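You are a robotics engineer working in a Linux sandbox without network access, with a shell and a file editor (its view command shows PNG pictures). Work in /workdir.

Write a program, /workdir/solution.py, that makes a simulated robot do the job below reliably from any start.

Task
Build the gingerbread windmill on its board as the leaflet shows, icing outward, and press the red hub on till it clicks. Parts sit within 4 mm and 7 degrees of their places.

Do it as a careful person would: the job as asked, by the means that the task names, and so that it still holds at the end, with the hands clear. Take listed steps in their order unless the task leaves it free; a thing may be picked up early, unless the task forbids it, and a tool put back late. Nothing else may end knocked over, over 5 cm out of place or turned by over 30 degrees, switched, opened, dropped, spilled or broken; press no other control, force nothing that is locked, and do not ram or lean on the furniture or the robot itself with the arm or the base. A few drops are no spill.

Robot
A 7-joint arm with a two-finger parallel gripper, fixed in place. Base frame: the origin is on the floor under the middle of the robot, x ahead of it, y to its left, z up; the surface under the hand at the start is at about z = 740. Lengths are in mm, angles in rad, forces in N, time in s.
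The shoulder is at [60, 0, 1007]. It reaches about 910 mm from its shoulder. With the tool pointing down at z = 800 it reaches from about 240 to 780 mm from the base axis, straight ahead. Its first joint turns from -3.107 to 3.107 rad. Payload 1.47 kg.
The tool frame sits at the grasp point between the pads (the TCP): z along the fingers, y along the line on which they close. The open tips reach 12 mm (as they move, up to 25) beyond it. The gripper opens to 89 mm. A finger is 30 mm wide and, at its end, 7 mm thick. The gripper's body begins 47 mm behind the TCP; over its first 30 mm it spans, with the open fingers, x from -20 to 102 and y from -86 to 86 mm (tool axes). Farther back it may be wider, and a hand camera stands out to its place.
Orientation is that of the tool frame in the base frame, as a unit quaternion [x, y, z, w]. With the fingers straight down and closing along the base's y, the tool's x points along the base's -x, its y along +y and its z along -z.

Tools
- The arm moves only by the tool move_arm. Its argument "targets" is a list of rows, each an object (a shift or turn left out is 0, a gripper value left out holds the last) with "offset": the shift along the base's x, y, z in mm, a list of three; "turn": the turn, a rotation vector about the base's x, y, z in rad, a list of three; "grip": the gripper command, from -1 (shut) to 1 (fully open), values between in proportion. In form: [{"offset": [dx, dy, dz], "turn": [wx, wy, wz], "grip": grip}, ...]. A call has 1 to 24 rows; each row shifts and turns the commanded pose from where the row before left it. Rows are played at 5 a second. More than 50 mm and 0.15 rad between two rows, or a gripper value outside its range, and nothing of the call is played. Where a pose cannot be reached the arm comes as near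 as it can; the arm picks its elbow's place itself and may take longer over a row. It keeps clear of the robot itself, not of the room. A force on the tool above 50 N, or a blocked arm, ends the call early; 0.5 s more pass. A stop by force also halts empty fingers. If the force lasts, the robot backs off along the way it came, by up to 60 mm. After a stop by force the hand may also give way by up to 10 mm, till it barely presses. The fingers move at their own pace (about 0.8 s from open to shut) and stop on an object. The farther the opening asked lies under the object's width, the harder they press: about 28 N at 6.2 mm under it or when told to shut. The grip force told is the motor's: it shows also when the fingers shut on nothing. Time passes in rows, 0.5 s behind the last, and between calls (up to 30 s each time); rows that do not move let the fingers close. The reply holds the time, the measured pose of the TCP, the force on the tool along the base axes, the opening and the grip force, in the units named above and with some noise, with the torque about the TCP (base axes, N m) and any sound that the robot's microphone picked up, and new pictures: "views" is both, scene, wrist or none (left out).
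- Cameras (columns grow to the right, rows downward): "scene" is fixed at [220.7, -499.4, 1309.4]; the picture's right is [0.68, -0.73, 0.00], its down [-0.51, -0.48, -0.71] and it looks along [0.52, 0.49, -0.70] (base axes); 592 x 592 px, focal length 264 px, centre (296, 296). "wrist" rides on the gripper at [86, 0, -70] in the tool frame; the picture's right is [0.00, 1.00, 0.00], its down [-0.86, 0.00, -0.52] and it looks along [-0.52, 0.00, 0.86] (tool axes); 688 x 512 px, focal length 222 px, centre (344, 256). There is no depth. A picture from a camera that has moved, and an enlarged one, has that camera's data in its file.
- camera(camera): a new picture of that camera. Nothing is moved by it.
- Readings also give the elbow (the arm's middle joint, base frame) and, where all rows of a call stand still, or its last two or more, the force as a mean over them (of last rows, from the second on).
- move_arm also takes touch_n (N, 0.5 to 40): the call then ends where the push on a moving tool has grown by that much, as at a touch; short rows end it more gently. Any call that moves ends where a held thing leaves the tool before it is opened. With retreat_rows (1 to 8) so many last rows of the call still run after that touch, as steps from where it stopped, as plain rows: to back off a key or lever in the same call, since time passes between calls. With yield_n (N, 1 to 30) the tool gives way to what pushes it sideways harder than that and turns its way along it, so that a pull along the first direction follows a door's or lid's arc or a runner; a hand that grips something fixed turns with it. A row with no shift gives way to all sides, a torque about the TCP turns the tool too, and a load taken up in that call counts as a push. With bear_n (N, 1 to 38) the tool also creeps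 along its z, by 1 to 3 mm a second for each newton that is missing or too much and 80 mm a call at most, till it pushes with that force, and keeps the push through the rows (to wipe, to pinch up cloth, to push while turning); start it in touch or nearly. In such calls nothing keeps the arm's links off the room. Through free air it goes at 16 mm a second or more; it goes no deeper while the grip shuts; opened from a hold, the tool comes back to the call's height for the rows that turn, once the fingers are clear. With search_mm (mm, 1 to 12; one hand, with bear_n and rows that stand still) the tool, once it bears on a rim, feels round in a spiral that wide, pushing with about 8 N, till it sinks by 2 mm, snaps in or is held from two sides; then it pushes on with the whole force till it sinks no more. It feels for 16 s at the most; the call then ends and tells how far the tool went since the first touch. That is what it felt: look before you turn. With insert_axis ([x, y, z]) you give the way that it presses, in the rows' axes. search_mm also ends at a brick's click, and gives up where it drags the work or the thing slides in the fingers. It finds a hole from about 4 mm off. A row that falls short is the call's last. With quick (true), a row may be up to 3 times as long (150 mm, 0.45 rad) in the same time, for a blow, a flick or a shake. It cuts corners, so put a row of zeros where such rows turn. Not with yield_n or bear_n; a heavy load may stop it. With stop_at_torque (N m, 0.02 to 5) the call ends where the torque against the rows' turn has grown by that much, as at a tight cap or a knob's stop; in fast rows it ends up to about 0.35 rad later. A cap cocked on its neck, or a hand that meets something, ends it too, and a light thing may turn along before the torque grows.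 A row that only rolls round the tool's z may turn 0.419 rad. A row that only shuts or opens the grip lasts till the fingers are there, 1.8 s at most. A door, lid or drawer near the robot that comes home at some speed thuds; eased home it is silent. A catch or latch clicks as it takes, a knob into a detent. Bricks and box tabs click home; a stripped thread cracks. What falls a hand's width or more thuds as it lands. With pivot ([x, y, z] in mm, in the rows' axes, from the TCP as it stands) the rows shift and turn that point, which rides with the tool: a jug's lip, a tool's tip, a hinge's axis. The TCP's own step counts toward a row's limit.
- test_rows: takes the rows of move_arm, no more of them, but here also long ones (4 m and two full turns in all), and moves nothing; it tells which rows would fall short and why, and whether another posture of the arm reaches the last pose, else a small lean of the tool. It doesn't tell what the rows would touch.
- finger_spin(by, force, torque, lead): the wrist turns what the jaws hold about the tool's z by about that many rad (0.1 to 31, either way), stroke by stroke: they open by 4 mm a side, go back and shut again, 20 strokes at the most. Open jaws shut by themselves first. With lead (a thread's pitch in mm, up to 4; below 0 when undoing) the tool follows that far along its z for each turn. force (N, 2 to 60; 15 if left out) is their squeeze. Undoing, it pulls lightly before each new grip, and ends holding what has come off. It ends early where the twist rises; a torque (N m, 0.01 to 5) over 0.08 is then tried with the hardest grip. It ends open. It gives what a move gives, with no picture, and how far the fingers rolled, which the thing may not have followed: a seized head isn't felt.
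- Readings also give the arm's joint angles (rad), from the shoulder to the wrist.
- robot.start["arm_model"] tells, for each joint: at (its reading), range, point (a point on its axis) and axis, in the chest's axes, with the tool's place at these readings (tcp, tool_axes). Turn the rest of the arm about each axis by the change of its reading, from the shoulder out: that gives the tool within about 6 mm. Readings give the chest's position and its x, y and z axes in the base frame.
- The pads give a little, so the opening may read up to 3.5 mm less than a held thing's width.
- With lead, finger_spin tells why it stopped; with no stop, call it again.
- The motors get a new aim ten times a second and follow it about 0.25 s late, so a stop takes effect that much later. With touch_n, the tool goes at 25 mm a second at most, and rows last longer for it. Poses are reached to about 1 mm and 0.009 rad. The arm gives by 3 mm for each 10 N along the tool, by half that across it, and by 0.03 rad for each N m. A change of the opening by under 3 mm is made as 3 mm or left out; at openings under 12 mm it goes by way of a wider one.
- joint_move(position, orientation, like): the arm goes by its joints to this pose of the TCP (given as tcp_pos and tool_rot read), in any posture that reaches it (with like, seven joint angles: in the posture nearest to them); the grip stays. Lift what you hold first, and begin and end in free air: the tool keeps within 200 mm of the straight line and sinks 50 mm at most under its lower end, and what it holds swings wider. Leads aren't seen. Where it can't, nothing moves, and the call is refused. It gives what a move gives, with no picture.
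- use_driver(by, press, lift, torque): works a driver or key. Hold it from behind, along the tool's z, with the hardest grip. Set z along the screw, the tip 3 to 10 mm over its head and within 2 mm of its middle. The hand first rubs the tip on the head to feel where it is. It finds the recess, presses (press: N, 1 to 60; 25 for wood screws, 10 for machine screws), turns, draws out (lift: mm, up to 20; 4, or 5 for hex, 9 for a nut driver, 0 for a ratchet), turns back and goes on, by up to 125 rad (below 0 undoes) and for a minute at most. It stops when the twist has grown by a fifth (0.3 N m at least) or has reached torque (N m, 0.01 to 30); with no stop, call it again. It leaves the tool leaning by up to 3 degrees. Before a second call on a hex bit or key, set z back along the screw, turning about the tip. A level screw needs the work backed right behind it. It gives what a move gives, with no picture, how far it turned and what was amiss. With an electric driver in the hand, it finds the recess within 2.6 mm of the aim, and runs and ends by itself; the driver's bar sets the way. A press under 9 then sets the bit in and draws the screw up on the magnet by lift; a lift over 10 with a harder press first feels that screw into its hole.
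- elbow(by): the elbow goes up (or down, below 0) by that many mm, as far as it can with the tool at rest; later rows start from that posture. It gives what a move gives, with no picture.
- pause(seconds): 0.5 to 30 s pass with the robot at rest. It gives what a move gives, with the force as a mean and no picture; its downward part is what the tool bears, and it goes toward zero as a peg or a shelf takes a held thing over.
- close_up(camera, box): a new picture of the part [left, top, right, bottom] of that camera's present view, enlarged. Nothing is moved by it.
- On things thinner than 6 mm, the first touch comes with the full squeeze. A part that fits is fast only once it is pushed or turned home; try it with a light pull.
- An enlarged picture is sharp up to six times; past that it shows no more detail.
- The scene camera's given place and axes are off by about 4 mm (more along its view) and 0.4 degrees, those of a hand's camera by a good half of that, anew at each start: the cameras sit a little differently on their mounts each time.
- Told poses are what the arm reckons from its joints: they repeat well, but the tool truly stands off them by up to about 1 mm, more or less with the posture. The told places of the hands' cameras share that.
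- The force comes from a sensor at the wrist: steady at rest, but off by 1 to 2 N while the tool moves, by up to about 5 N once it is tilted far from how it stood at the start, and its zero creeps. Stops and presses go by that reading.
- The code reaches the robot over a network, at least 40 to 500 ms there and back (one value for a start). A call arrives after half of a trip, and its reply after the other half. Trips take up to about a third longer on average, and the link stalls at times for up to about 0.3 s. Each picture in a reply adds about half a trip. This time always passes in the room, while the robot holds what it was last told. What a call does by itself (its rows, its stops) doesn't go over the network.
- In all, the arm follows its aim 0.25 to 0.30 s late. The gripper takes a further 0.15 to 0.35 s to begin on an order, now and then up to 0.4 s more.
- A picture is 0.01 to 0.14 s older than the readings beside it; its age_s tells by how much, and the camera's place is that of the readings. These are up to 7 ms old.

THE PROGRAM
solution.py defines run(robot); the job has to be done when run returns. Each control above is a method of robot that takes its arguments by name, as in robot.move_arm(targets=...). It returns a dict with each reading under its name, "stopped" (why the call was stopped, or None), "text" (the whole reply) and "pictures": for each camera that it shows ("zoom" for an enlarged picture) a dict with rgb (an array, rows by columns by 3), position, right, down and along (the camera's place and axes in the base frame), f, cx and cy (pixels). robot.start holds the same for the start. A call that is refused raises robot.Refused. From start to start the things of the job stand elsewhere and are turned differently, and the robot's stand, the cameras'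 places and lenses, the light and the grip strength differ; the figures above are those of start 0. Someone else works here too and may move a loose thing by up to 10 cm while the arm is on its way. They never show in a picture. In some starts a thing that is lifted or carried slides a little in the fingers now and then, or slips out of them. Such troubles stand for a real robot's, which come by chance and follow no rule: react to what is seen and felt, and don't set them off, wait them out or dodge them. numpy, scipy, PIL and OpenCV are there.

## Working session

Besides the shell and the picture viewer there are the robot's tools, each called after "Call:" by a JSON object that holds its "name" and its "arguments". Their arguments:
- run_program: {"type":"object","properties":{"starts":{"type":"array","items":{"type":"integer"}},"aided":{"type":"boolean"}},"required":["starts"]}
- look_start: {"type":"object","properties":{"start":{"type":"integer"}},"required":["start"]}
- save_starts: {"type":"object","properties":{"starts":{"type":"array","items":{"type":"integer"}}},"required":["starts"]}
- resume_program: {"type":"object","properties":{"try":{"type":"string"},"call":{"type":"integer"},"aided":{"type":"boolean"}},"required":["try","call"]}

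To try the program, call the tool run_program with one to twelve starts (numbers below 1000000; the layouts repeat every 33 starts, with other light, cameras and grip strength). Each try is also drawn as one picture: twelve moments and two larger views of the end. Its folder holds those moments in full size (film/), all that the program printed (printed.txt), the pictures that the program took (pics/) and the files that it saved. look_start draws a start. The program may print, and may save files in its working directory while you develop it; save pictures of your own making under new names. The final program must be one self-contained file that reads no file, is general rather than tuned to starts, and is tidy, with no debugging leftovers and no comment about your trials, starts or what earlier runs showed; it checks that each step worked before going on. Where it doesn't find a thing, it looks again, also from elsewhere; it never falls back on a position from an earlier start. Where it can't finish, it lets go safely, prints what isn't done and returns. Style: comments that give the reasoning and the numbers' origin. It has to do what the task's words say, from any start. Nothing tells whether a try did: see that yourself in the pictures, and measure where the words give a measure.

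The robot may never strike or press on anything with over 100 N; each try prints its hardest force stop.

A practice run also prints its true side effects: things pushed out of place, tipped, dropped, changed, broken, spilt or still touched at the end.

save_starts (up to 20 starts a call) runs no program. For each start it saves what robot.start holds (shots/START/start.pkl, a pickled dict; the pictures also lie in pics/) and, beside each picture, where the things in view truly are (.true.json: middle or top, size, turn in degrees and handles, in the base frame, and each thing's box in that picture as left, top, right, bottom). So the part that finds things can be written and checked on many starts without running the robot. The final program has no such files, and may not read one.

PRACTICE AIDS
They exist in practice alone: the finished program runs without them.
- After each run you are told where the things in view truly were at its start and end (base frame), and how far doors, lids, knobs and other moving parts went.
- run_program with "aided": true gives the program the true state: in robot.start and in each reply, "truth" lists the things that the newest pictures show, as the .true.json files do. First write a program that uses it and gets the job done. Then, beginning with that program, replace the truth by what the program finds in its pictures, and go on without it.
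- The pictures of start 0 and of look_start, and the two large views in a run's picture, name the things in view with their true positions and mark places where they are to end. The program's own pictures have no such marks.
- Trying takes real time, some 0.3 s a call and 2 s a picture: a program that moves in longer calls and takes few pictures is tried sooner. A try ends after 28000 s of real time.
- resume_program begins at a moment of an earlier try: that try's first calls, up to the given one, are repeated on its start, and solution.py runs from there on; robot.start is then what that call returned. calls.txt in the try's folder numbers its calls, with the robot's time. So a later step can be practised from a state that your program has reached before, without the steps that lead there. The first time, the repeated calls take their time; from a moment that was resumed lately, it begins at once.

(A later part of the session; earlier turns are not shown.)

```bash
cd /workdir; cat src/a_math.py src/b_solid.py src/c_tint.py src/d_vision.py
```

```text
import collections
import contextlib
import functools
import itertools

import cv2
import numpy as np
from scipy.spatial import cKDTree
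from scipy.spatial.transform import Rotation

# ------------------------------------------------------------------ geometry
# Poses are 4 x 4 matrices; lengths are in mm and angles in rad.

EX, EY, EZ = np.eye(3)
DEG = np.pi / 180


def unit(v):
    v = np.asarray(v, float)
    return v / np.linalg.norm(v, axis=-1, keepdims=True)


def pose(at=(0, 0, 0), turn=(0, 0, 0)):
    """A pose from a place and a rotation vector."""
    T = np.eye(4)
    T[:3, :3] = Rotation.from_rotvec(np.array(turn, float)).as_matrix()
    T[:3, 3] = at
    return T


def frame(at, x, z):
    """A pose with the given z axis, and its x axis as near to x as can be."""
    z = unit(z)
    x = unit(np.asarray(x, float) - z * np.dot(x, z))
    T = np.eye(4)
    T[:3] = np.column_stack([x, np.cross(z, x), z, at])
    return T


def inv(T):
    out = np.eye(4)
    out[:3, :3] = T[:3, :3].T
    out[:3, 3] = -T[:3, :3].T @ T[:3, 3]
    return out


def apply(T, points):
    return np.asarray(points, float) @ T[:3, :3].T + T[:3, 3]


def shifted(T, by):
    """The pose moved by a vector of the frame that it is given in."""
    return pose(by) @ T


def turn_of(T):
    return Rotation.from_matrix(T[:3, :3]).as_rotvec()


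def twist(T):
    """Shift and rotation vector of a (small) pose, as six numbers."""
    return np.r_[T[:3, 3], turn_of(T)]


def gap(A, B):
    """Distance and angle between two poses."""
    d = twist(inv(A) @ B)
    return np.linalg.norm(d[:3]), np.linalg.norm(d[3:])


def between(A, B, share):
    """The pose that lies a share of the straight way from A to B."""
    d = twist(inv(A) @ B) * share
    return A @ pose(d[:3], d[3:])


def heading(v):
    return np.arctan2(v[1], v[0])


def level(angle):
    return np.array([np.cos(angle), np.sin(angle), 0.0])


# -------------------------------------------------------------------- solids

UPRIGHT = frame((0, 0, 0), EX, -EY)     # draws in x and z, with depth toward -y
FLAT = np.eye(4)                        # draws in x and y, with depth upward


class Solid:
    """Faces (to tell what hides what) and edges (to be found in pictures)."""

    def __init__(self):
        self.faces = []     # (loops, normal, stuff)
        self.edges = []     # (from, to, normal, other normal, stuff, sharp, decor)

    def prism(self, loops, place, low, high, stuff, decor=False):
        """An outline with holes, drawn out along z of `place`. Of decor only the contour counts."""
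        up = place[:3, 2]
        bottoms, tops = [], []
        for k, loop in enumerate(loops):
            loop = np.array(loop, float)
            after = np.roll(loop, -1, 0)
            if (np.sum(loop[:, 0] * after[:, 1] - loop[:, 1] * after[:, 0]) > 0) != (k == 0):
                loop = loop[::-1]
            a, b = (apply(place, np.c_[loop, np.full(len(loop), z)]) for z in (low, high))
            bottoms.append(a)
            tops.append(b)
            out = unit(np.cross(np.roll(a, -1, 0) - a, up))
            for i in range(len(loop)):
                j = (i + 1) % len(loop)
                sharp = not decor and out[i] @ out[j] < 0.95
                self.edges += [(a[i], a[j], out[i], -up, stuff, not decor, decor),
                               (b[i], b[j], out[i], up, stuff, not decor, decor),
                               (a[j], b[j], out[i], out[j], stuff, sharp, decor)]
                if not decor:
                    self.faces.append(([np.array([a[i], a[j], b[j], b[i]])], out[i], stuff))
        if not decor:
            self.faces.append((bottoms, -up, stuff))
        if "piping" not in stuff:
            self.faces.append((tops, up, stuff))
        return self

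    def box(self, x, y, z, stuff, place=FLAT):
        return self.prism([[(x[0], y[0]), (x[1], y[0]), (x[1], y[1]), (x[0], y[1])]], place, *z, stuff)

    def lathe(self, profile, place, stuff, sides=28):
        """A turned body; the profile lists (radius, z) with the stuff to its left."""
        angles = np.arange(sides + 1) * 2 * np.pi / sides
        ring = np.c_[np.cos(angles), np.sin(angles), 0 * angles]
        mid = unit(ring[1:] + ring[:-1])
        points = [apply(place, ring * r + EZ * z) for r, z in profile]
        normals = [unit(mid * (z1 - z0) - EZ * (r1 - r0)) @ place[:3, :3].T
                   for (r0, z0), (r1, z1) in zip(profile, profile[1:])]
        for k, n in enumerate(normals):
            a, b = points[k], points[k + 1]
            if profile[k][1] == profile[k + 1][1]:
                self.faces.append(([a, b], n[0], stuff))
            for i in range(sides):
                if profile[k][1] != profile[k + 1][1]:
                    self.faces.append(([np.array([a[i], a[i + 1], b[i + 1], b[i]])], n[i], stuff))
                    self.edges.append((a[i], b[i], n[i], n[i - 1], stuff, False, False))
                if profile[k][0] > 0:
                    before = normals[k - 1][i]
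                    self.edges.append((a[i], a[i + 1], n[i], before, stuff, n[i] @ before < 0.5, False))
        return self

    def done(self):
        a, b, n, m, stuff, sharp, decor = zip(*self.edges)
        self.a, self.b, self.n, self.m = (np.array(v) for v in (a, b, n, m))
        self.stuff = np.array([STUFFS.index(s) for s in stuff])
        self.sharp, self.decor = np.array(sharp), np.array(decor)
        self.normals = np.array([normal for _, normal, _ in self.faces])
        self.anchors = np.array([loops[0][0] for loops, _, _ in self.faces])
        self.low, self.high = self.a.min(0), self.a.max(0)
        self.middle = (self.low + self.high) / 2
        self.corners = np.array(list(itertools.product(*zip(self.low, self.high))))
        return self

    def cloud(self):
        """Points all over the surface: 2 mm apart on edges, 6 mm (or a 30th of the size) on faces."""
        count = np.ceil(np.linalg.norm(self.b - self.a, axis=1) / 2).astype(int)
        points = [np.linspace(a, b, n + 1) for a, b, n in zip(self.a[self.sharp], self.b[self.sharp], count[self.sharp])]
        for loops, normal, _ in self.faces:
            T = frame(loops[0][0], np.cross(normal, (0.1, 0.2, 1)), normal)
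            flat = [apply(inv(T), loop)[:, :2].astype(np.float32) for loop in loops]
            step = max(6, np.ptp(flat[0], axis=0).max() / 30)
            grid = itertools.product(*(np.arange(a, b, step) for a, b in zip(flat[0].min(0), flat[0].max(0))))
            inside = [(x, y, 0) for x, y in grid if sum(cv2.pointPolygonTest(f, (x, y), False) > 0 for f in flat) == 1]
            points += [loops[0], apply(T, np.reshape(inside, (-1, 3)))]
        points = np.vstack(points)
        return points[np.unique(np.round(points / 1.5), axis=0, return_index=True)[1]]


# Colours under white light, as ranges of log(R/G), log(G/B) and log(brightest channel).
TINTS = {
    "none":   ((-9, -9, 0), (9, 9, 9)),
    "bread":  ((0.38, 0.38, 3.2), (0.85, 1.10, 5.6)),
    "icing":  ((-0.08, -0.10, 4.4), (0.12, 0.18, 5.7)),
    "rail":   ((-0.45, -0.35, 3.3), (-0.10, -0.06, 5.6)),
    "green":  ((-0.95, 0.25, 3.2), (-0.25, 0.95, 5.5)),
    "red":    ((0.75, -0.45, 3.5), (2.00, 0.25, 5.6)),
    "yellow": ((0.02, 0.90, 4.0), (0.40, 2.60, 5.7)),
    "black":  ((-0.15, -0.18, 0.0), (0.25, 0.25, 4.4)),
    "sack":   ((0.05, 0.19, 4.3), (0.16, 0.36, 5.7)),
    "wood":   ((0.19, 0.25, 3.9), (0.34, 0.45, 5.6)),
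    "paper":  ((-0.04, -0.02, 4.2), (0.12, 0.22, 5.7)),
    "hand":   ((-9, -9, 0), (9, 9, 9)),
    "white piping": ((-0.10, -0.10, 4.2), (0.28, 0.35, 5.7)),
    "red piping":   ((0.20, -0.45, 3.5), (2.00, 0.25, 5.6)),
}
STUFFS = list(TINTS)
TINT_LOW, TINT_HIGH = np.array(list(TINTS.values()), np.float32).transpose(1, 0, 2)

# -------------------------------------------------------------------- vision

# The wrist camera's given place on the tool: x is the picture's right, z its line of sight.
MOUNT = frame((86, 0, -70), EY, (-0.5164, 0, 0.8563))
HAND = "hand"       # parent of all that rides with the tool


class Body:
    """A solid (or a camera's mount) with a pose in its parent's frame."""

    def __init__(self, name, solid, place, parent=None):
        self.name, self.solid, self.place, self.parent = name, solid, place, parent

    def at(self, tool=None):
        if self.parent is None:
            return self.place
        return (tool if self.parent is HAND else self.parent.at(tool)) @ self.place

    def rides_on(self, other):
        return self is other or (isinstance(self.parent, Body) and self.parent.rides_on(other))


class Camera(Body):
    """A camera's place, its lens and the colour that white has in its pictures."""

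    def __init__(self, name, picture):
        told = frame(picture["position"], picture["right"], picture["along"])
        super().__init__(name, None, *((MOUNT, HAND) if name == "wrist" else (told, None)))
        self.f, self.size, self.white = picture["f"], np.array(picture["rgb"].shape[1::-1]), np.ones(3)


class View:
    """A picture, with the tool's pose and what there was of the robot to hide things when it was taken."""

    def __init__(self, picture, mount, tool, robot):
        self.rgb = picture["rgb"].astype(np.float32) / np.float32(mount.white)
        self.f, self.centre = picture["f"], np.array([picture["cx"], picture["cy"]])
        self.size = np.array(self.rgb.shape[1::-1])
        self.mount, self.tool, self.robot = mount, tool, robot

    def camera(self):
        return self.mount.at(self.tool)

    def project(self, points):
        """Pixel coordinates (whole numbers are pixel middles) and depths of base-frame points."""
        p = apply(inv(self.camera()), points)
        depth = np.maximum(p[..., 2], 1.0)
        return p[..., :2] / depth[..., None] * self.f + self.centre - 0.5, p[..., 2]

    def inside(self, pixels, depth, margin=3):
        return (depth > 15) & np.all((pixels > margin) & (pixels < self.size - 1 - margin), -1)

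    def sample(self, image, pixels):
        pixels = pixels.astype(np.float32)
        return cv2.remap(image, pixels[..., 0], pixels[..., 1], cv2.INTER_LINEAR, borderMode=cv2.BORDER_REPLICATE)

    def render(self, bodies):
        """For each pixel: 1 / depth, the index of the body seen there (else -1) and its stuff."""
        near = np.zeros(self.size[::-1], np.float32)
        owner = np.full(self.size[::-1], -1, np.int16)
        stuffs = np.zeros(self.size[::-1], np.uint8)
        into_camera = inv(self.camera())
        for index, body in enumerate(bodies):
            T, solid = into_camera @ body.at(self.tool), body.solid
            corners = apply(T, solid.corners)
            if corners[:, 2].min() > 5:
                box = corners[:, :2] / corners[:, 2:] * self.f + self.centre
                if np.any(box.max(0) < 0) or np.any(box.min(0) > self.size):
                    continue
            normals = solid.normals @ T[:3, :3].T
            offsets = np.sum(normals * apply(T, solid.anchors), 1)
            for k in np.flatnonzero(offsets < -1e-3):
                loops = [apply(T, loop) for loop in solid.faces[k][0]]
                if loops[0][:, 2].min() < 5:
                    continue
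                loops = [p[:, :2] / p[:, 2:] * self.f + self.centre - 0.5 for p in loops]
                every = np.vstack(loops)
                low = np.maximum(every.min(0), 0).astype(int)
                high = np.minimum(every.max(0) + 2, self.size).astype(int)
                if np.any(high <= low):
                    continue
                mask = np.zeros((high - low)[::-1], np.uint8)
                cv2.fillPoly(mask, [np.round((p - low) * 8).astype(np.int32) for p in loops], 1, shift=3)
                u, v = ((np.arange(low[i], high[i]) + 0.5 - self.centre[i]) / self.f for i in (0, 1))
                n = normals[k] / offsets[k]
                face = np.minimum(n[0] * u + n[1] * v[:, None] + n[2], self.nearest(solid.faces[k][0][0], T))
                window = np.s_[low[1]:high[1], low[0]:high[0]]
                front = (mask > 0) & (face > near[window])
                near[window][front] = face[front]
                owner[window][front] = index
                stuffs[window][front] = STUFFS.index(solid.faces[k][2])
        return near, owner, stuffs

    @staticmethod
    def nearest(loop, T):
        return 1 / (loop @ T[2, :3] + T[2, 3]).min()


def likeness(rgb, stuff):
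    """How well colours (0 to 1) pass for a stuff; shading changes the ratios of the channels little."""
    logs = np.log(np.maximum(rgb, 0) + 6)
    tint = np.stack([logs[..., 0] - logs[..., 1], logs[..., 1] - logs[..., 2], logs.max(-1)], -1)
    low, high = TINT_LOW[stuff], TINT_HIGH[stuff]
    off = np.maximum(np.maximum(low - tint, tint - high), 0) / (0.08, 0.10, 0.25)
    return np.exp(-0.5 * np.sum(off ** 2, -1))


class Probes:
    """Points on the edges of a body that a view should show, and how to look for them."""

    def __init__(self, view, body, near, count=900):
        self.view, self.body = view, body
        solid, T = body.solid, body.at(view.tool)
        eye = apply(inv(T), view.camera()[:3, 3])
        sight = unit(eye - (solid.a + solid.b) / 2)
        facing = np.sum(solid.n * sight, 1), np.sum(solid.m * sight, 1)
        contour = (facing[0] > 0) != (facing[1] > 0)
        crease = solid.sharp & (np.minimum(*facing) > 0.1)
        # Decor lies on a biscuit's faces, and cannot be made out when these are seen at under 12 degrees.
        edges = np.flatnonzero((contour | crease) & ~(solid.decor & (sight[:, 1] * np.sign(solid.a[:, 1]) < 0.2)))
        length = np.linalg.norm(solid.b - solid.a, axis=1)
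        number = np.ceil(length[edges] / max(1.2, length[edges].sum() / count)).astype(int)
        edge = np.repeat(edges, number)
        share = np.concatenate([(np.arange(n) + 0.5) / n for n in number])
        span = length[edge] / np.repeat(number, number)
        local = solid.a[edge] + (solid.b - solid.a)[edge] * share[:, None]
        along = unit(solid.b - solid.a)[edge]
        # The way across the edge, square to the line of sight and pointing off the body.
        across = np.cross(along, unit(local - eye))
        slant = np.linalg.norm(across, axis=1)
        across *= np.where(np.sum(across * (solid.n + solid.m)[edge], 1) < 0, -1, 1)[:, None]
        pixels, depth = view.project(apply(T, local))
        normal = across @ (view.camera()[:3, :3].T @ T[:3, :3]).T
        normal = normal[:, :2] / (np.linalg.norm(normal[:, :2], axis=1, keepdims=True) + 1e-9)
        # A point is hidden where the picture is nearer on either side of its edge.
        sides = [view.sample(near, (pixels + normal * side)[None])[0] for side in (-2.5, 2.5)]
        hidden = 1 / (np.minimum(*sides) + 1e-9) < depth - 1.0 - 3 * depth / view.f
        crowded = 1 / (sides[1] + 1e-9) < depth - 4.0 - 12 * depth / view.f
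        keep = view.inside(pixels, depth) & ~hidden & ~crowded & (slant > 0.12)
        self.edge, self.share, self.local = edge[keep], share[keep], local[keep]
        self.pixels, self.depth, self.normal = pixels[keep], depth[keep], normal[keep]
        self.contour, self.stuff = contour[self.edge], solid.stuff[self.edge]
        self.span = (span * slant)[keep]
        self.points = apply(T, self.local)

    def gradient(self):
        """Pixels that each point moves across its edge for a millimetre along the base's axes."""
        ray = (self.pixels + 0.5 - self.view.centre) / self.view.f
        g = np.c_[self.normal, -np.sum(self.normal * ray, 1)] * (self.view.f / self.depth)[:, None]
        return g @ self.view.camera()[:3, :3].T

    def jacobian(self, free):
        """The same for small shifts and turns of each free body, in that body's own frame."""
        g, blocks = self.gradient(), []
        for body in free:
            sign = int(self.body.rides_on(body)) - int(self.view.mount.rides_on(body))
            T = body.at(self.view.tool)
            blocks += [sign * g @ T[:3, :3], sign * np.cross(self.points - T[:3, 3], g) @ T[:3, :3]]
        return np.hstack(blocks)

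    def scan(self, reach, steps=20):
        """Rate how much the picture looks like each point's edge, up to `reach` pixels to either side."""
        self.step = max(0.7, reach / steps)
        image = cv2.GaussianBlur(self.view.rgb, (0, 0), max(0.8, 0.7 * self.step))
        self.offsets = np.arange(-steps, steps + 1) * self.step
        line = np.arange(-steps - 3, steps + 4)[:, None] * self.step * self.normal[:, None] + self.pixels[:, None]
        tangent = self.normal[:, None, ::-1] * (1, -1) * max(1.5, self.step)
        colour = sum(self.view.sample(image, line + tangent * k) for k in (-1, 0, 1)) / 3
        bright = (colour[:, :-6] + colour[:, 6:]).mean(-1) / 2
        self.slope = np.linalg.norm(colour[:, 4:-2] - colour[:, 2:-4], axis=-1)
        contrast = self.slope / (bright + 25)
        stuff = self.stuff[:, None]
        inner, outer = likeness(colour[:, :-6], stuff), likeness(colour[:, 6:], stuff)
        # A crease has the same stuff on both sides. Piping is too thin to show its full colour,
        # but is lighter than its ground if white, and darker if red.
        fitting = np.where(self.contour[:, None], inner * (1 - 0.45 * outer), 0.7 * inner * outer)
        lighter = (colour[:, 2:-4] - colour[:, 4:-2])[..., 2] > 0
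        for name, light in (("white piping", True), ("red piping", False)):
            fitting = np.where(stuff == STUFFS.index(name), (lighter == light) * (0.3 + 0.7 * inner), fitting)
        padded = np.pad(self.slope, ((0, 0), (1, 1)), mode="edge")
        before, after = padded[:, :-2], padded[:, 2:]
        peak = (self.slope > before) & (self.slope > after)
        self.rating = peak * fitting * contrast ** 2 / (contrast ** 2 + 0.09 ** 2)
        self.places = self.offsets + self.step * peak * (after - before) / (2 * (2 * self.slope - before - after) + 1e-6)

    def match(self, expected, width):
        """The best edge near where each point is expected: its offset, and the trust in it (0 to 1)."""
        rating = self.rating * np.exp(-0.5 * ((self.places - expected[:, None]) / width[:, None]) ** 2)
        best = rating.argmax(1)[:, None]
        return np.take_along_axis(self.places, best, 1)[:, 0], np.take_along_axis(rating, best, 1)[:, 0]

    def score(self, expected, width):
        """How well each row of expected offsets meets the edges; `width` is in pixels."""
        spread = np.exp(-0.5 * (np.arange(-6, 7) * self.step / max(width, 0.8 * self.step)) ** 2)
        padded = np.pad(self.rating, ((0, 0), (7, 7)))
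        smooth = np.max([w * padded[:, k:k + len(self.offsets) + 2] for k, w in enumerate(spread)], 0)
        smooth[:, [0, -1]] = 0
        index = np.clip(np.round((expected - self.offsets[0]) / self.step) + 1, 0, len(self.offsets) + 1)
        return smooth[np.arange(len(smooth)), index.astype(int)] @ self.span


class Fit:
    """Moves bodies till their edges lie on those in the pictures.

    `free` gives, for each body that may move, the spread (six numbers, in its own frame) of what
    is known about its pose. `seen` are the bodies whose edges count, `hiding(view)` all that may
    stand in the way. Afterwards `support[body]` is the share of a body's contour that was found,
    `length[body]` how much of it was in sight, `cover[body]` the share of its area that has
    the right colour, and `spread[body]` the doubt that is left.
    """

    def __init__(self, views, seen, free, hiding, search=True, passes=3):
        self.views, self.seen, self.free, self.hiding = views, seen, list(free), hiding
        self.sigma = np.maximum(np.concatenate([free[body] for body in self.free]), 1e-5)
        self.prior = [body.place for body in self.free]
        self.cov = np.diag(self.sigma ** 2)
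        self.support = {body: 0.0 for body in seen}
        self.length, self.cover = dict(self.support), dict(self.support)
        for number in range(passes):
            if not self.look(wide=number == 0):
                break
            self.settle(self.search() if search and number == 0 else np.zeros(len(self.sigma)))
        doubt = np.sqrt(np.diag(self.cov)).reshape(-1, 6)
        self.spread = dict(zip(self.free, doubt))

    def merit(self, body):
        """The length of contour that was found, less that which was not."""
        return (2 * self.support[body] - 1) * self.length[body]

    def look(self, wide):
        self.probes, right, area = [], 0, 0
        for view in self.views:
            near, owner, stuffs = view.render(self.seen + [b for b in self.hiding(view) if b not in self.seen])
            shown = (owner >= 0) & (owner < len(self.seen))
            right = right + np.bincount(owner[shown], likeness(view.rgb[shown], stuffs[shown]), len(self.seen))
            area = area + np.bincount(owner[shown], minlength=len(self.seen))
            for body in self.seen:
                probes = Probes(view, body, near)
                if len(probes.edge) >= 6:
                    probes.J = probes.jacobian(self.free)
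                    doubt = np.sqrt(((probes.J * self.sigma) ** 2).sum(1))
                    probes.scan(3 * np.percentile(doubt, 75) if wide else 1.5 * view.f / np.median(probes.depth))
                    self.probes.append(probes)
        self.cover = dict(zip(self.seen, right / (area + 30)))
        return bool(self.probes)

    def search(self, draws=900):
        """Body after body: the best of many poses drawn from its prior, then again and again round the best."""
        random, step = np.random.default_rng(0), np.zeros(len(self.sigma))
        for first in range(0, len(step), 6):
            own = np.s_[first:first + 6]
            sigma, moving = self.sigma[own], [p for p in self.probes if p.J[:, own].any()]
            # Edges that wait for no later body are the surest guide, if there are enough of them.
            probes = [p for p in moving if not p.J[:, first + 6:].any()]
            probes = probes if sum(p.span.sum() for p in probes) > 150 else moving
            if not probes or sigma.max() < 0.5:
                continue
            tries = random.normal(size=(draws, 6)) * sigma * np.linspace(0, 1.5, draws)[:, None]
            for narrow in (0.35, 0.2, 0.12, 0.06, 0.03):
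                score = sum(p.score(p.J @ step + tries @ p.J[:, own].T, narrow * p.offsets[-1] / 3) for p in probes)
                # A step of one spread has to gain 2 mm of edge, and a 250th of all that is found.
                score -= (2 + 0.004 * score.max()) * np.sum((tries / sigma) ** 2, 1)
                best = tries[np.argsort(-score)[:30]]
                steps = random.normal(size=tries.shape) * sigma * narrow * random.uniform(0.2, 1.5, (draws, 1))
                tries = np.vstack([best, (np.repeat(best, draws // 30, 0) + steps)[30:]])
            step[own] = tries[0]
        return step

    def settle(self, step):
        """Weighted least squares, with ever less patience for edges that lie off."""
        moved = np.concatenate([twist(inv(T) @ body.place) for T, body in zip(self.prior, self.free)])
        for patience in (2.5, 2.0, 1.6, 1.3, 1.0, 1.0):
            normal, right = np.diag(self.sigma ** -2.0), -moved / self.sigma ** 2
            for p in self.probes:
                # An edge is good to some 0.2 mm or half a pixel, and its errors persist over some 8 mm.
                error = np.hypot(0.2 * p.view.f / p.depth, 0.5 * p.step / 0.7)
                p.found, p.trust = p.match(p.J @ step, 1.3 * patience * error)
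                weight = p.trust * p.span / 8 / error ** 2
                # Glare and rounded edges swell or shrink a whole contour by as much, so that tells nothing.
                swell = weight * p.contour
                pull = p.J.T * weight - np.outer(p.J.T @ swell, swell) / (swell.sum() + np.median(error) ** -2)
                normal += pull @ p.J
                right += pull @ p.found
            step = np.linalg.solve(normal, right)
        self.cov = np.linalg.inv(normal)
        for body, d in zip(self.free, step.reshape(-1, 6)):
            body.place = body.place @ pose(d[:3], d[3:])
        for body in self.seen:
            own = [p for p in self.probes if p.body is body]
            self.length[body] = sum(p.span @ p.contour for p in own)
            found = sum((p.span * p.contour) @ np.minimum(p.trust / 0.3, 1) for p in own)
            self.support[body] = found / (self.length[body] + 1e-6)
```

```bash
cd /workdir; cat src/e_kit.py src/f_arm.py
```

```text
# ------------------------------------------------------------------- the kit
# Sizes were measured on the kit's parts, to about 0.2 mm. A biscuit has its x along its
# width and its z upward from its foot, and its iced face looks toward -y.

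HALF = 3.5          # half a biscuit's thickness
SLOT = 4.25         # half a slot's width; its mouth is 2 mm wider a side over the last 4 mm
RIDGE = 118.4       # height of the gables' axle holes
COLLAR, STUB, PIN = 20.75, 29.6, 40.8       # where these end, from the collar's rear face


def mirrored(half):
    return list(half) + [(-x, z) for x, z in reversed(half) if x]


def square(half, z=0):
    return mirrored([(half, z - half), (half, z + half)])


def biscuit(*loops):
    return Solid().prism(loops, UPRIGHT, -HALF, HALF, "bread")


def coat(solid, loop, stuff, height=0.3, sides=(1, -1)):
    for side in sides:
        solid.prism([loop], UPRIGHT, *sorted((side * HALF, side * (HALF + height))), stuff, decor=True)


def pipe(solid, points, sides=(1,), stuff="white piping", width=1.5, overrun=0.7):
    """Piped icing along a line of points, 0.9 mm high."""
    points = np.array(points, float)
        along = unit(b - a)
        a, b, across = a - along * overrun, b + along * overrun, along[::-1] * (-1, 1) * width / 2
        coat(solid, [a - across, b - across, b + across, a + across], stuff, 0.9, sides)


def window(solid, z):
    for k in (-11, 0, 11):
        pipe(solid, [(k, z - 11), (k, z + 11)])
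        pipe(solid, [(-11, z + k), (11, z + k)])


def slot(x, mouth, root):
    """Outline of a slot, from its mouth at the greater x to its mouth at the lesser x."""
    throat = mouth + 4 * np.sign(root - mouth)
    side = [(SLOT + 2, mouth), (SLOT, throat), (SLOT, root)]
    return [(x + dx, z) for dx, z in mirrored(side)]


def make_wall():
    solid = biscuit(mirrored([(55, 0), (55, 100)] + slot(36, 100, 49)))
    window(solid, 35)
    window(solid, 72)
    for z, side in itertools.product(range(16, 90, 12), (1, -1)):
        pipe(solid, [(44 * side, z), (52 * side, z)])
    return solid


def make_gable():
    side = [(55, 0), (55, 86), (66.4, 99.5), (61.7, 104.2), (56.2, 98.2), (4.5, 150)]
    solid = biscuit(mirrored(slot(34, 0, 50.5)[::-1] + side), square(6, RIDGE))
    window(solid, 76)
    pipe(solid, [(14, 4)] + [level(a)[:2] * 14 + (0, 34) for a in np.linspace(0, np.pi, 9)] + [(-14, 4)])
    for x in (5, -5):
        pipe(solid, [(x, 4), (x, 43)])
    return solid


def make_roof():
    solid = biscuit(mirrored([(50, 0), (50, 74)]))
    for x, side in itertools.product(range(-60, 61, 20), (1, -1)):
        pipe(solid, [(side * (x + z), 37 + z) for z in (max(-31, -44 - x), min(31, 44 - x))], overrun=0)
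    return solid


def make_tree(forked):
    side = [(30, 0), (30, 10), (22, 30), (27, 30), (16, 52), (20, 52)]
    half = side + [(11, 72)] + slot(0, 72, 37.4)[:3] if forked else slot(0, 0, 38.5)[2::-1] + side + [(0, 92)]
    outline = np.array(mirrored(half), float)
    solid = biscuit(outline)
    inward = unit(np.roll(outline, -1, 0) - outline)[:, ::-1] * (-1, 1)
    before = np.roll(inward, 1, 0)
    coat(solid, outline + 1.4 * (inward + before) / (1 + np.sum(inward * before, 1))[:, None], "green")
    for (z, x, low), sign in itertools.product(((20, 25, 12), (28, 20, 20), (42, 21, 34), (63, 15, 55)), (1, -1)):
        pipe(solid, [(8 * sign, z), (x * sign, low)], (1, -1), width=1.3, overrun=0)
    return solid


def make_fence():
    solid = biscuit(mirrored([(33, 0), (33, 36), (27, 43), (21, 36), (21, 26), (15, 26), (15, 36), (9, 43),
                              (3, 36), (3, 26)]))
    for line in [[(x, 11), (x, 36)] for x in (-27, -9, 9, 27)] + [[(-30, 20.3), (30, 20.3)]]:
        pipe(solid, line, (1, -1), overrun=0)
    return solid


def make_sail():
    """The sail cross has its origin in its hole, and stands as an X."""
    turns = [pose(turn=EZ * a)[:2, :2].T for a in np.pi / 4 + np.arange(4) * np.pi / 2]
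    arm = np.array(mirrored([(7, 11.4), (7, 24), (14, 28), (14, 90)]))
    solid = biscuit(np.vstack([arm @ turn for turn in turns]), square(6))
    for turn in turns:
        coat(solid, np.array(mirrored([(12, 31), (12, 88)])) @ turn, "icing")
        for line in [[(0, 16), (0, 87)]] + [[(-11, r), (11, r)] for r in (40, 53, 66, 79)]:
            pipe(solid, np.array(line) @ turn, (1, -1), "red piping", width=1.3, overrun=0)
    return solid


def make_axle():
    """The axle has its origin on the collar's rear face; its tail runs along +y."""
    solid, root = Solid(), np.sqrt(2)
    for profile in ([(0, -86), (2.8, -86), (5, -82.3), (5, 0)], [(5, COLLAR), (5, STUB - 2), (3.9, STUB), (0, STUB)]):
        solid.lathe([(r * root, z) for r, z in profile], UPRIGHT @ pose(turn=EZ * np.pi / 4), "black", 4)
    solid.lathe([(0, 0), (12, 0), (12, COLLAR), (0, COLLAR)], UPRIGHT, "yellow")
    return solid.lathe([(3.9, STUB), (3.9, PIN - 1), (2.9, PIN), (0, PIN)], UPRIGHT, "black", 16)


def make_hub():
    """The hub has its origin in the mouth of its hole, which opens toward +y."""
    return Solid().lathe([(0, 10), (4.6, 10), (4.6, 0), (12, 0), (12, 14.8), (10.8, 16), (0, 16)], UPRIGHT, "red")


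def make_stick():
    solid = Solid()
    ends = [-50] + [18 * k + side for k in range(-2, 3) for side in (-4, 4)] + [50]
    for k, (a, b) in enumerate(zip(ends, ends[1:])):
        solid.lathe([(0, a), (8, a), (8, b), (0, b)], UPRIGHT, "red" if k % 2 else "icing", 20)
    return solid


def make_sack():
    return Solid().lathe([(0, 0), (12.7, 0), (14.1, 3.2), (14.1, 20), (10.9, 27), (6.9, 32.7), (9.6, 38), (0, 38)],
                         FLAT, "sack", 20)


def make_board():
    """The board has its origin in the middle of its top; the sacks' rings lie toward -y, its front."""
    solid = Solid().box((-150, 150), (-110, 110), (-13, -3.2), "black").box((-146, 146), (-106, 106), (-3.2, 0), "icing")

    def rails(x, y, angle, half_length, apart):
        for way in (angle, angle + np.pi):
            section = [(apart, 0), (apart + 4, 0), (apart + 4, 7), (apart + 1.75, 7), (apart, 4.4)]
            solid.prism([section], frame((x, y, 0), level(way + np.pi / 2), level(way)), -half_length, half_length, "rail")

    for side in (1, -1):
        for x, y, angle, pieces, half_length, stops in ((34, 30, np.pi / 2, [0], 24, 55.8),
                                                       (108, 45, 0, [-17, 17], 9, 30.8), (103, -75, 0, [0], 28, 33.8)):
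            rails(side * x, y, angle + np.pi / 2, 6, stops)
            for along in pieces:
                rails(side * x + along, y, angle, half_length, 4.15)
        solid.lathe([(15.4, 0), (18.6, 0), (18.6, 4.75), (15.4, 4.75), (15.4, 0)], pose((side * 30, -82, 0)), "rail")
    return solid


SOLIDS = {name: solid.done() for name, solid in dict(
    wall=make_wall(), gable=make_gable(), roof=make_roof(), fork=make_tree(True), point=make_tree(False),
    fence=make_fence(), sail=make_sail(), axle=make_axle(), hub=make_hub(), stick=make_stick(), sack=make_sack(),
    board=make_board()).items()}

AXES = dict(hub=1, stick=1, sack=2)     # the round parts, and which of their own axes they are round about

# How the kit is packed: what each of its two trays holds, and where from the middle of the tray's top.
PACKING = (
    dict(gable=(-87.5, 127), sail=(78, 127), wall=(-74.5, 42), roof=(75.5, 42), fork=(-99.5, -43), point=(0.5, -43),
         fence=(100.5, -43)),
    dict(gable=(79.5, 127), wall=(-75.5, 127), roof=(79.5, 42), fork=(-70.5, 42), point=(99.5, -43), fence=(89.5, -123),
         hub=(17.5, -114.5), stick=(-42, -72), axle=(-112, -95.5)))
# Height and pitch of a part's origin in its rack; the axle's heavy collar tips it.
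RESTING = dict(sail=(73.5, 0), hub=(16.3, 0), stick=(12.2, 0), axle=(15, 8.8 * DEG))
# Biscuits stand in grooves (half length, height), round parts lie in two cradles (their y, half gap, height).
GROOVES = dict(wall=(52, 17), gable=(52, 17), roof=(47, 17), sail=(70, 17), fork=(27, 12), point=(27, 12), fence=(30, 12))
CRADLES = dict(hub=((-12.9, -2.9), 12.5, 16), stick=((-35, 35), 8.4, 12), axle=((15, 60), 5.5, 17))


def make_tray(packing):
    solid = Solid().box((-145, 145), (-156, 156), (-8, 0), "wood")
    for kind, (x, y) in packing.items():
        if kind in GROOVES:
            half, height = GROOVES[kind]
            for rail in ((-9, -SLOT), (SLOT, 9)):
                solid.box((-half, half), rail, (0, height), "wood", pose((x, y, 0)))
        else:
            places, inner, height = CRADLES[kind]
            for along in places:
                outline = mirrored([(inner + 2.8, 0), (inner + 2.8, height), (inner, height), (inner, 4)])
                solid.prism([outline], pose((x, y + along, 0)) @ UPRIGHT, -3, 3, "wood")
    return solid.done()


TRAYS = [make_tray(packing) for packing in PACKING]
# The leaflet has its origin under the middle of its lower edge, and leans back toward +y.
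LEAFLET = Solid().box((-207, 207), (0, 2), (0, 293), "paper", pose(turn=-28.5 * DEG * EX)).done()

# ------------------------------------------------------------- hand and arm

def reach_of_tips(opening):
    """How far the tips stand beyond the TCP: the fingers swing outward and back as they open."""
    return float(np.interp(opening, (20, 45, 70, 89), (25, 23.5, 18, 12)))


@functools.lru_cache(maxsize=None)
def hand_boxes(opening):
    """The hand as boxes (pose in the tool frame, half sizes): four for the tips, six links, then the body."""
    def box(x, y, z):
        low, high = np.sort([x, y, z], 1).T
        return pose((low + high) / 2), (high - low) / 2

    def link(a, b, half_width):
        a, b = np.r_[0, a], np.r_[0, b]
        return frame((a + b) / 2, EX, b - a), np.array([half_width, 7, np.linalg.norm(b - a) / 2 + 5])

    inner, tip = opening / 2, reach_of_tips(opening)
    boxes = [box((-15, 15), (side * inner, side * (inner + 7)), (tip - 38, tip)) for side in (1, -1)]
    boxes += [box((-8, 8), (side * inner, side * (inner + 13.5)), (tip - 40, tip - 8)) for side in (1, -1)]
    for side in (1, -1):
        knuckle = (side * (inner + 11), tip - 45)
        boxes += [link(knuckle, (side * (inner + 40), tip - 68), 8), link(knuckle, (side * 14, -58), 14),
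                  link((side * (inner + 40), tip - 68), (side * 40, -78), 8)]
    boxes += [box((-21, 27), (-51, 51), (-85, -47)), box((-25, 30), (-50, 50), (-120, -85)),
              box((-39, 39), (-26, 26), (-215, -100)), box((-28, 28), (-42, 42), (-215, -100)),
              box((-58, -20), (-16, 16), (-120, -78)), box((30, 80), (-10, 10), (-130, -90)),
              box((68, 108), (-24, 24), (-105, -61))]
    return np.array([T for T, _ in boxes]), np.array([half for _, half in boxes])


@functools.lru_cache(maxsize=None)
def hand_solid(opening, whole):
    """The hand as it hides things; its own camera sees no more than the fingers and the body's front."""
    solid = Solid()
    for T, half in list(zip(*hand_boxes(opening)))[:None if whole else 11]:
        solid.box(*np.c_[-half, half], "hand", T)
    return solid.done()


def box_distance(places, halves, points):
    """The least distance from any of the points to any of the boxes; below 0 inside."""
    if len(points) == 0:
        return np.inf
    beyond = np.abs((points - places[:, None, :3, 3]) @ places[:, :3, :3]) - halves[:, None]
    return float(np.min(np.linalg.norm(np.maximum(beyond, 0), axis=-1) + np.minimum(beyond.max(-1), 0)))


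class Arm:
    """The arm's kinematics, for many postures at once."""

    MARGIN = 0.12       # rad that are kept from the joints' limits
    STRETCH = 0.50      # the least bend of the elbow joint; the arm is fully stretched at about 0.39
    LEAN_BACK = -0.60   # the upper arm leans back no farther: no camera shows what stands behind the robot

    def __init__(self, start):
        model, chest = start["arm_model"], frame(start["chest position"], *np.array(start["chest axes"])[[0, 2]])
        self.at = np.array(model["at"])
        self.low, self.high = (np.array(model["range"]) + (self.MARGIN, -self.MARGIN)).T
        self.low[[1, 3]] = self.LEAN_BACK, self.STRETCH
        self.points, self.axes = apply(chest, model["point"]), unit(model["axis"]) @ chest[:3, :3].T
        self.tool = chest @ frame(model["tcp"], *np.array(model["tool_axes"])[[0, 2]])
        self.cross = np.cross(np.eye(3), self.axes[:, None])
        self.shoulder = self.points[0]

    def forward(self, q):
        """The tool's pose, and a point and the direction of each joint's axis."""
        angle = (q - self.at)[..., None, None]
        turns = np.eye(3) + np.sin(angle) * self.cross + (1 - np.cos(angle)) * (self.cross @ self.cross)
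        T = np.tile(np.eye(4), (len(q), 1, 1))
        points, axes = np.empty((2, len(q), 7, 3))
        for k, point in enumerate(self.points):
            R = T[:, :3, :3]
            points[:, k], axes[:, k] = R @ point + T[:, :3, 3], R @ self.axes[k]
            T[:, :3, :3] = R @ turns[:, k]
            T[:, :3, 3] = points[:, k] - T[:, :3, :3] @ point
        return T @ self.tool, points, axes

    def chain(self, q):
        """The line through the links: shoulder, elbow, wrist, and across to the tool's axis."""
        T, joints, _ = self.forward(q)
        return np.concatenate([joints[:, [1, 3, 5]], T[:, None, :3, 3] - 245 * T[:, None, :3, 2]], 1)

    def solid(self, q):
        solid, line = Solid(), self.chain(q[None])[0]
        for a, b in zip(line, line[1:]):
            length = np.linalg.norm(b - a)
            solid.lathe([(0, -35), (55, -35), (55, length + 35), (0, length + 35)], frame(a, (1, 2, 3), b - a), "hand", 8)
        return solid.done()

    def follow(self, goals, q, rounds=30):
        """Postures near q that reach the goals, and which of them do (damped least squares)."""
        q, busy = np.clip(q, self.low, self.high), np.arange(len(q))
        for _ in range(rounds):
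            T, points, axes = self.forward(q[busy])
            turn = Rotation.from_matrix(goals[busy, :3, :3] @ T[:, :3, :3].transpose(0, 2, 1)).as_rotvec()
            error = np.c_[(goals[busy, :3, 3] - T[:, :3, 3]) / 300, turn]
            size = np.linalg.norm(error, axis=1)
            J = np.concatenate([np.cross(axes, T[:, None, :3, 3] - points) / 300, axes], 2)
            pull = (J @ error[..., None])[..., 0]
            J[((q[busy] <= self.low) & (pull < 0)) | ((q[busy] >= self.high) & (pull > 0))] = 0
            damping = np.eye(6) * (1e-4 + 0.05 * size ** 2)[:, None, None]
            step = (J @ np.linalg.solve(J.transpose(0, 2, 1) @ J + damping, error[..., None]))[..., 0]
            step *= np.minimum(1, 0.5 / (np.abs(step).max(1) + 1e-9))[:, None]
            q[busy] = np.clip(q[busy] + step, self.low, self.high)
            busy = busy[size > 1e-3]
            if len(busy) == 0:
                break
        return q, ~np.isin(np.arange(len(q)), busy)

    @staticmethod
    def drawn_in(q):
        """A posture with the same bearing and roll in which the hand hangs high, 450 mm from the shoulder."""
        return np.array([q[0] + 0.5 * q[2], -0.15, 0, 1.65, 0, 1.55, q[6]])

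    def strain(self, q):
        """How awkward postures are: elbow off to the side, arm stretched, joints near their limits."""
        near_limit = np.maximum(0.45 - np.minimum(q - self.low, self.high - q), 0)
        straight_wrist = np.maximum(0.5 - np.abs(q[:, 5] + 0.2), 0)
        return (0.5 * q[:, 2] ** 2 + 0.1 * q[:, 4] ** 2 + np.sum(near_limit ** 2 * (5, 1, 5, 10, 5, 5, 10), 1)
                + 3 * straight_wrist ** 2)

    def postures(self, goals):
        """The easiest posture for each goal, out of several beginnings, and its strain (inf: out of reach)."""
        best, strain = np.zeros((len(goals), 7)), np.full(len(goals), np.inf)
        wrist = goals[:, :3, 3] - 250 * goals[:, :3, 2] - self.shoulder
        bearing = np.arctan2(wrist[:, 1], wrist[:, 0])
        roll = (bearing - np.arctan2(goals[:, 1, 0], goals[:, 0, 0]) + np.pi) % (2 * np.pi) - np.pi
        for swing, other_way in ((0, 0), (0, 1), (0.7, 0), (-0.7, 0)):
            q = np.tile([0, 0.2, swing, 1.4, 0, 1.2, 0], (len(goals), 1))
            q[:, 0], q[:, 6] = bearing - 0.5 * swing, roll - other_way * 2 * np.pi * np.sign(roll)
            todo = np.flatnonzero((strain > 0.4) & (np.linalg.norm(wrist, axis=1) < 760))
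            if len(todo):
                q, reached = self.follow(goals[todo], q[todo])
                better = reached & (self.strain(q) < strain[todo])
                best[todo[better]], strain[todo[better]] = q[better], self.strain(q)[better]
        return best, strain
```

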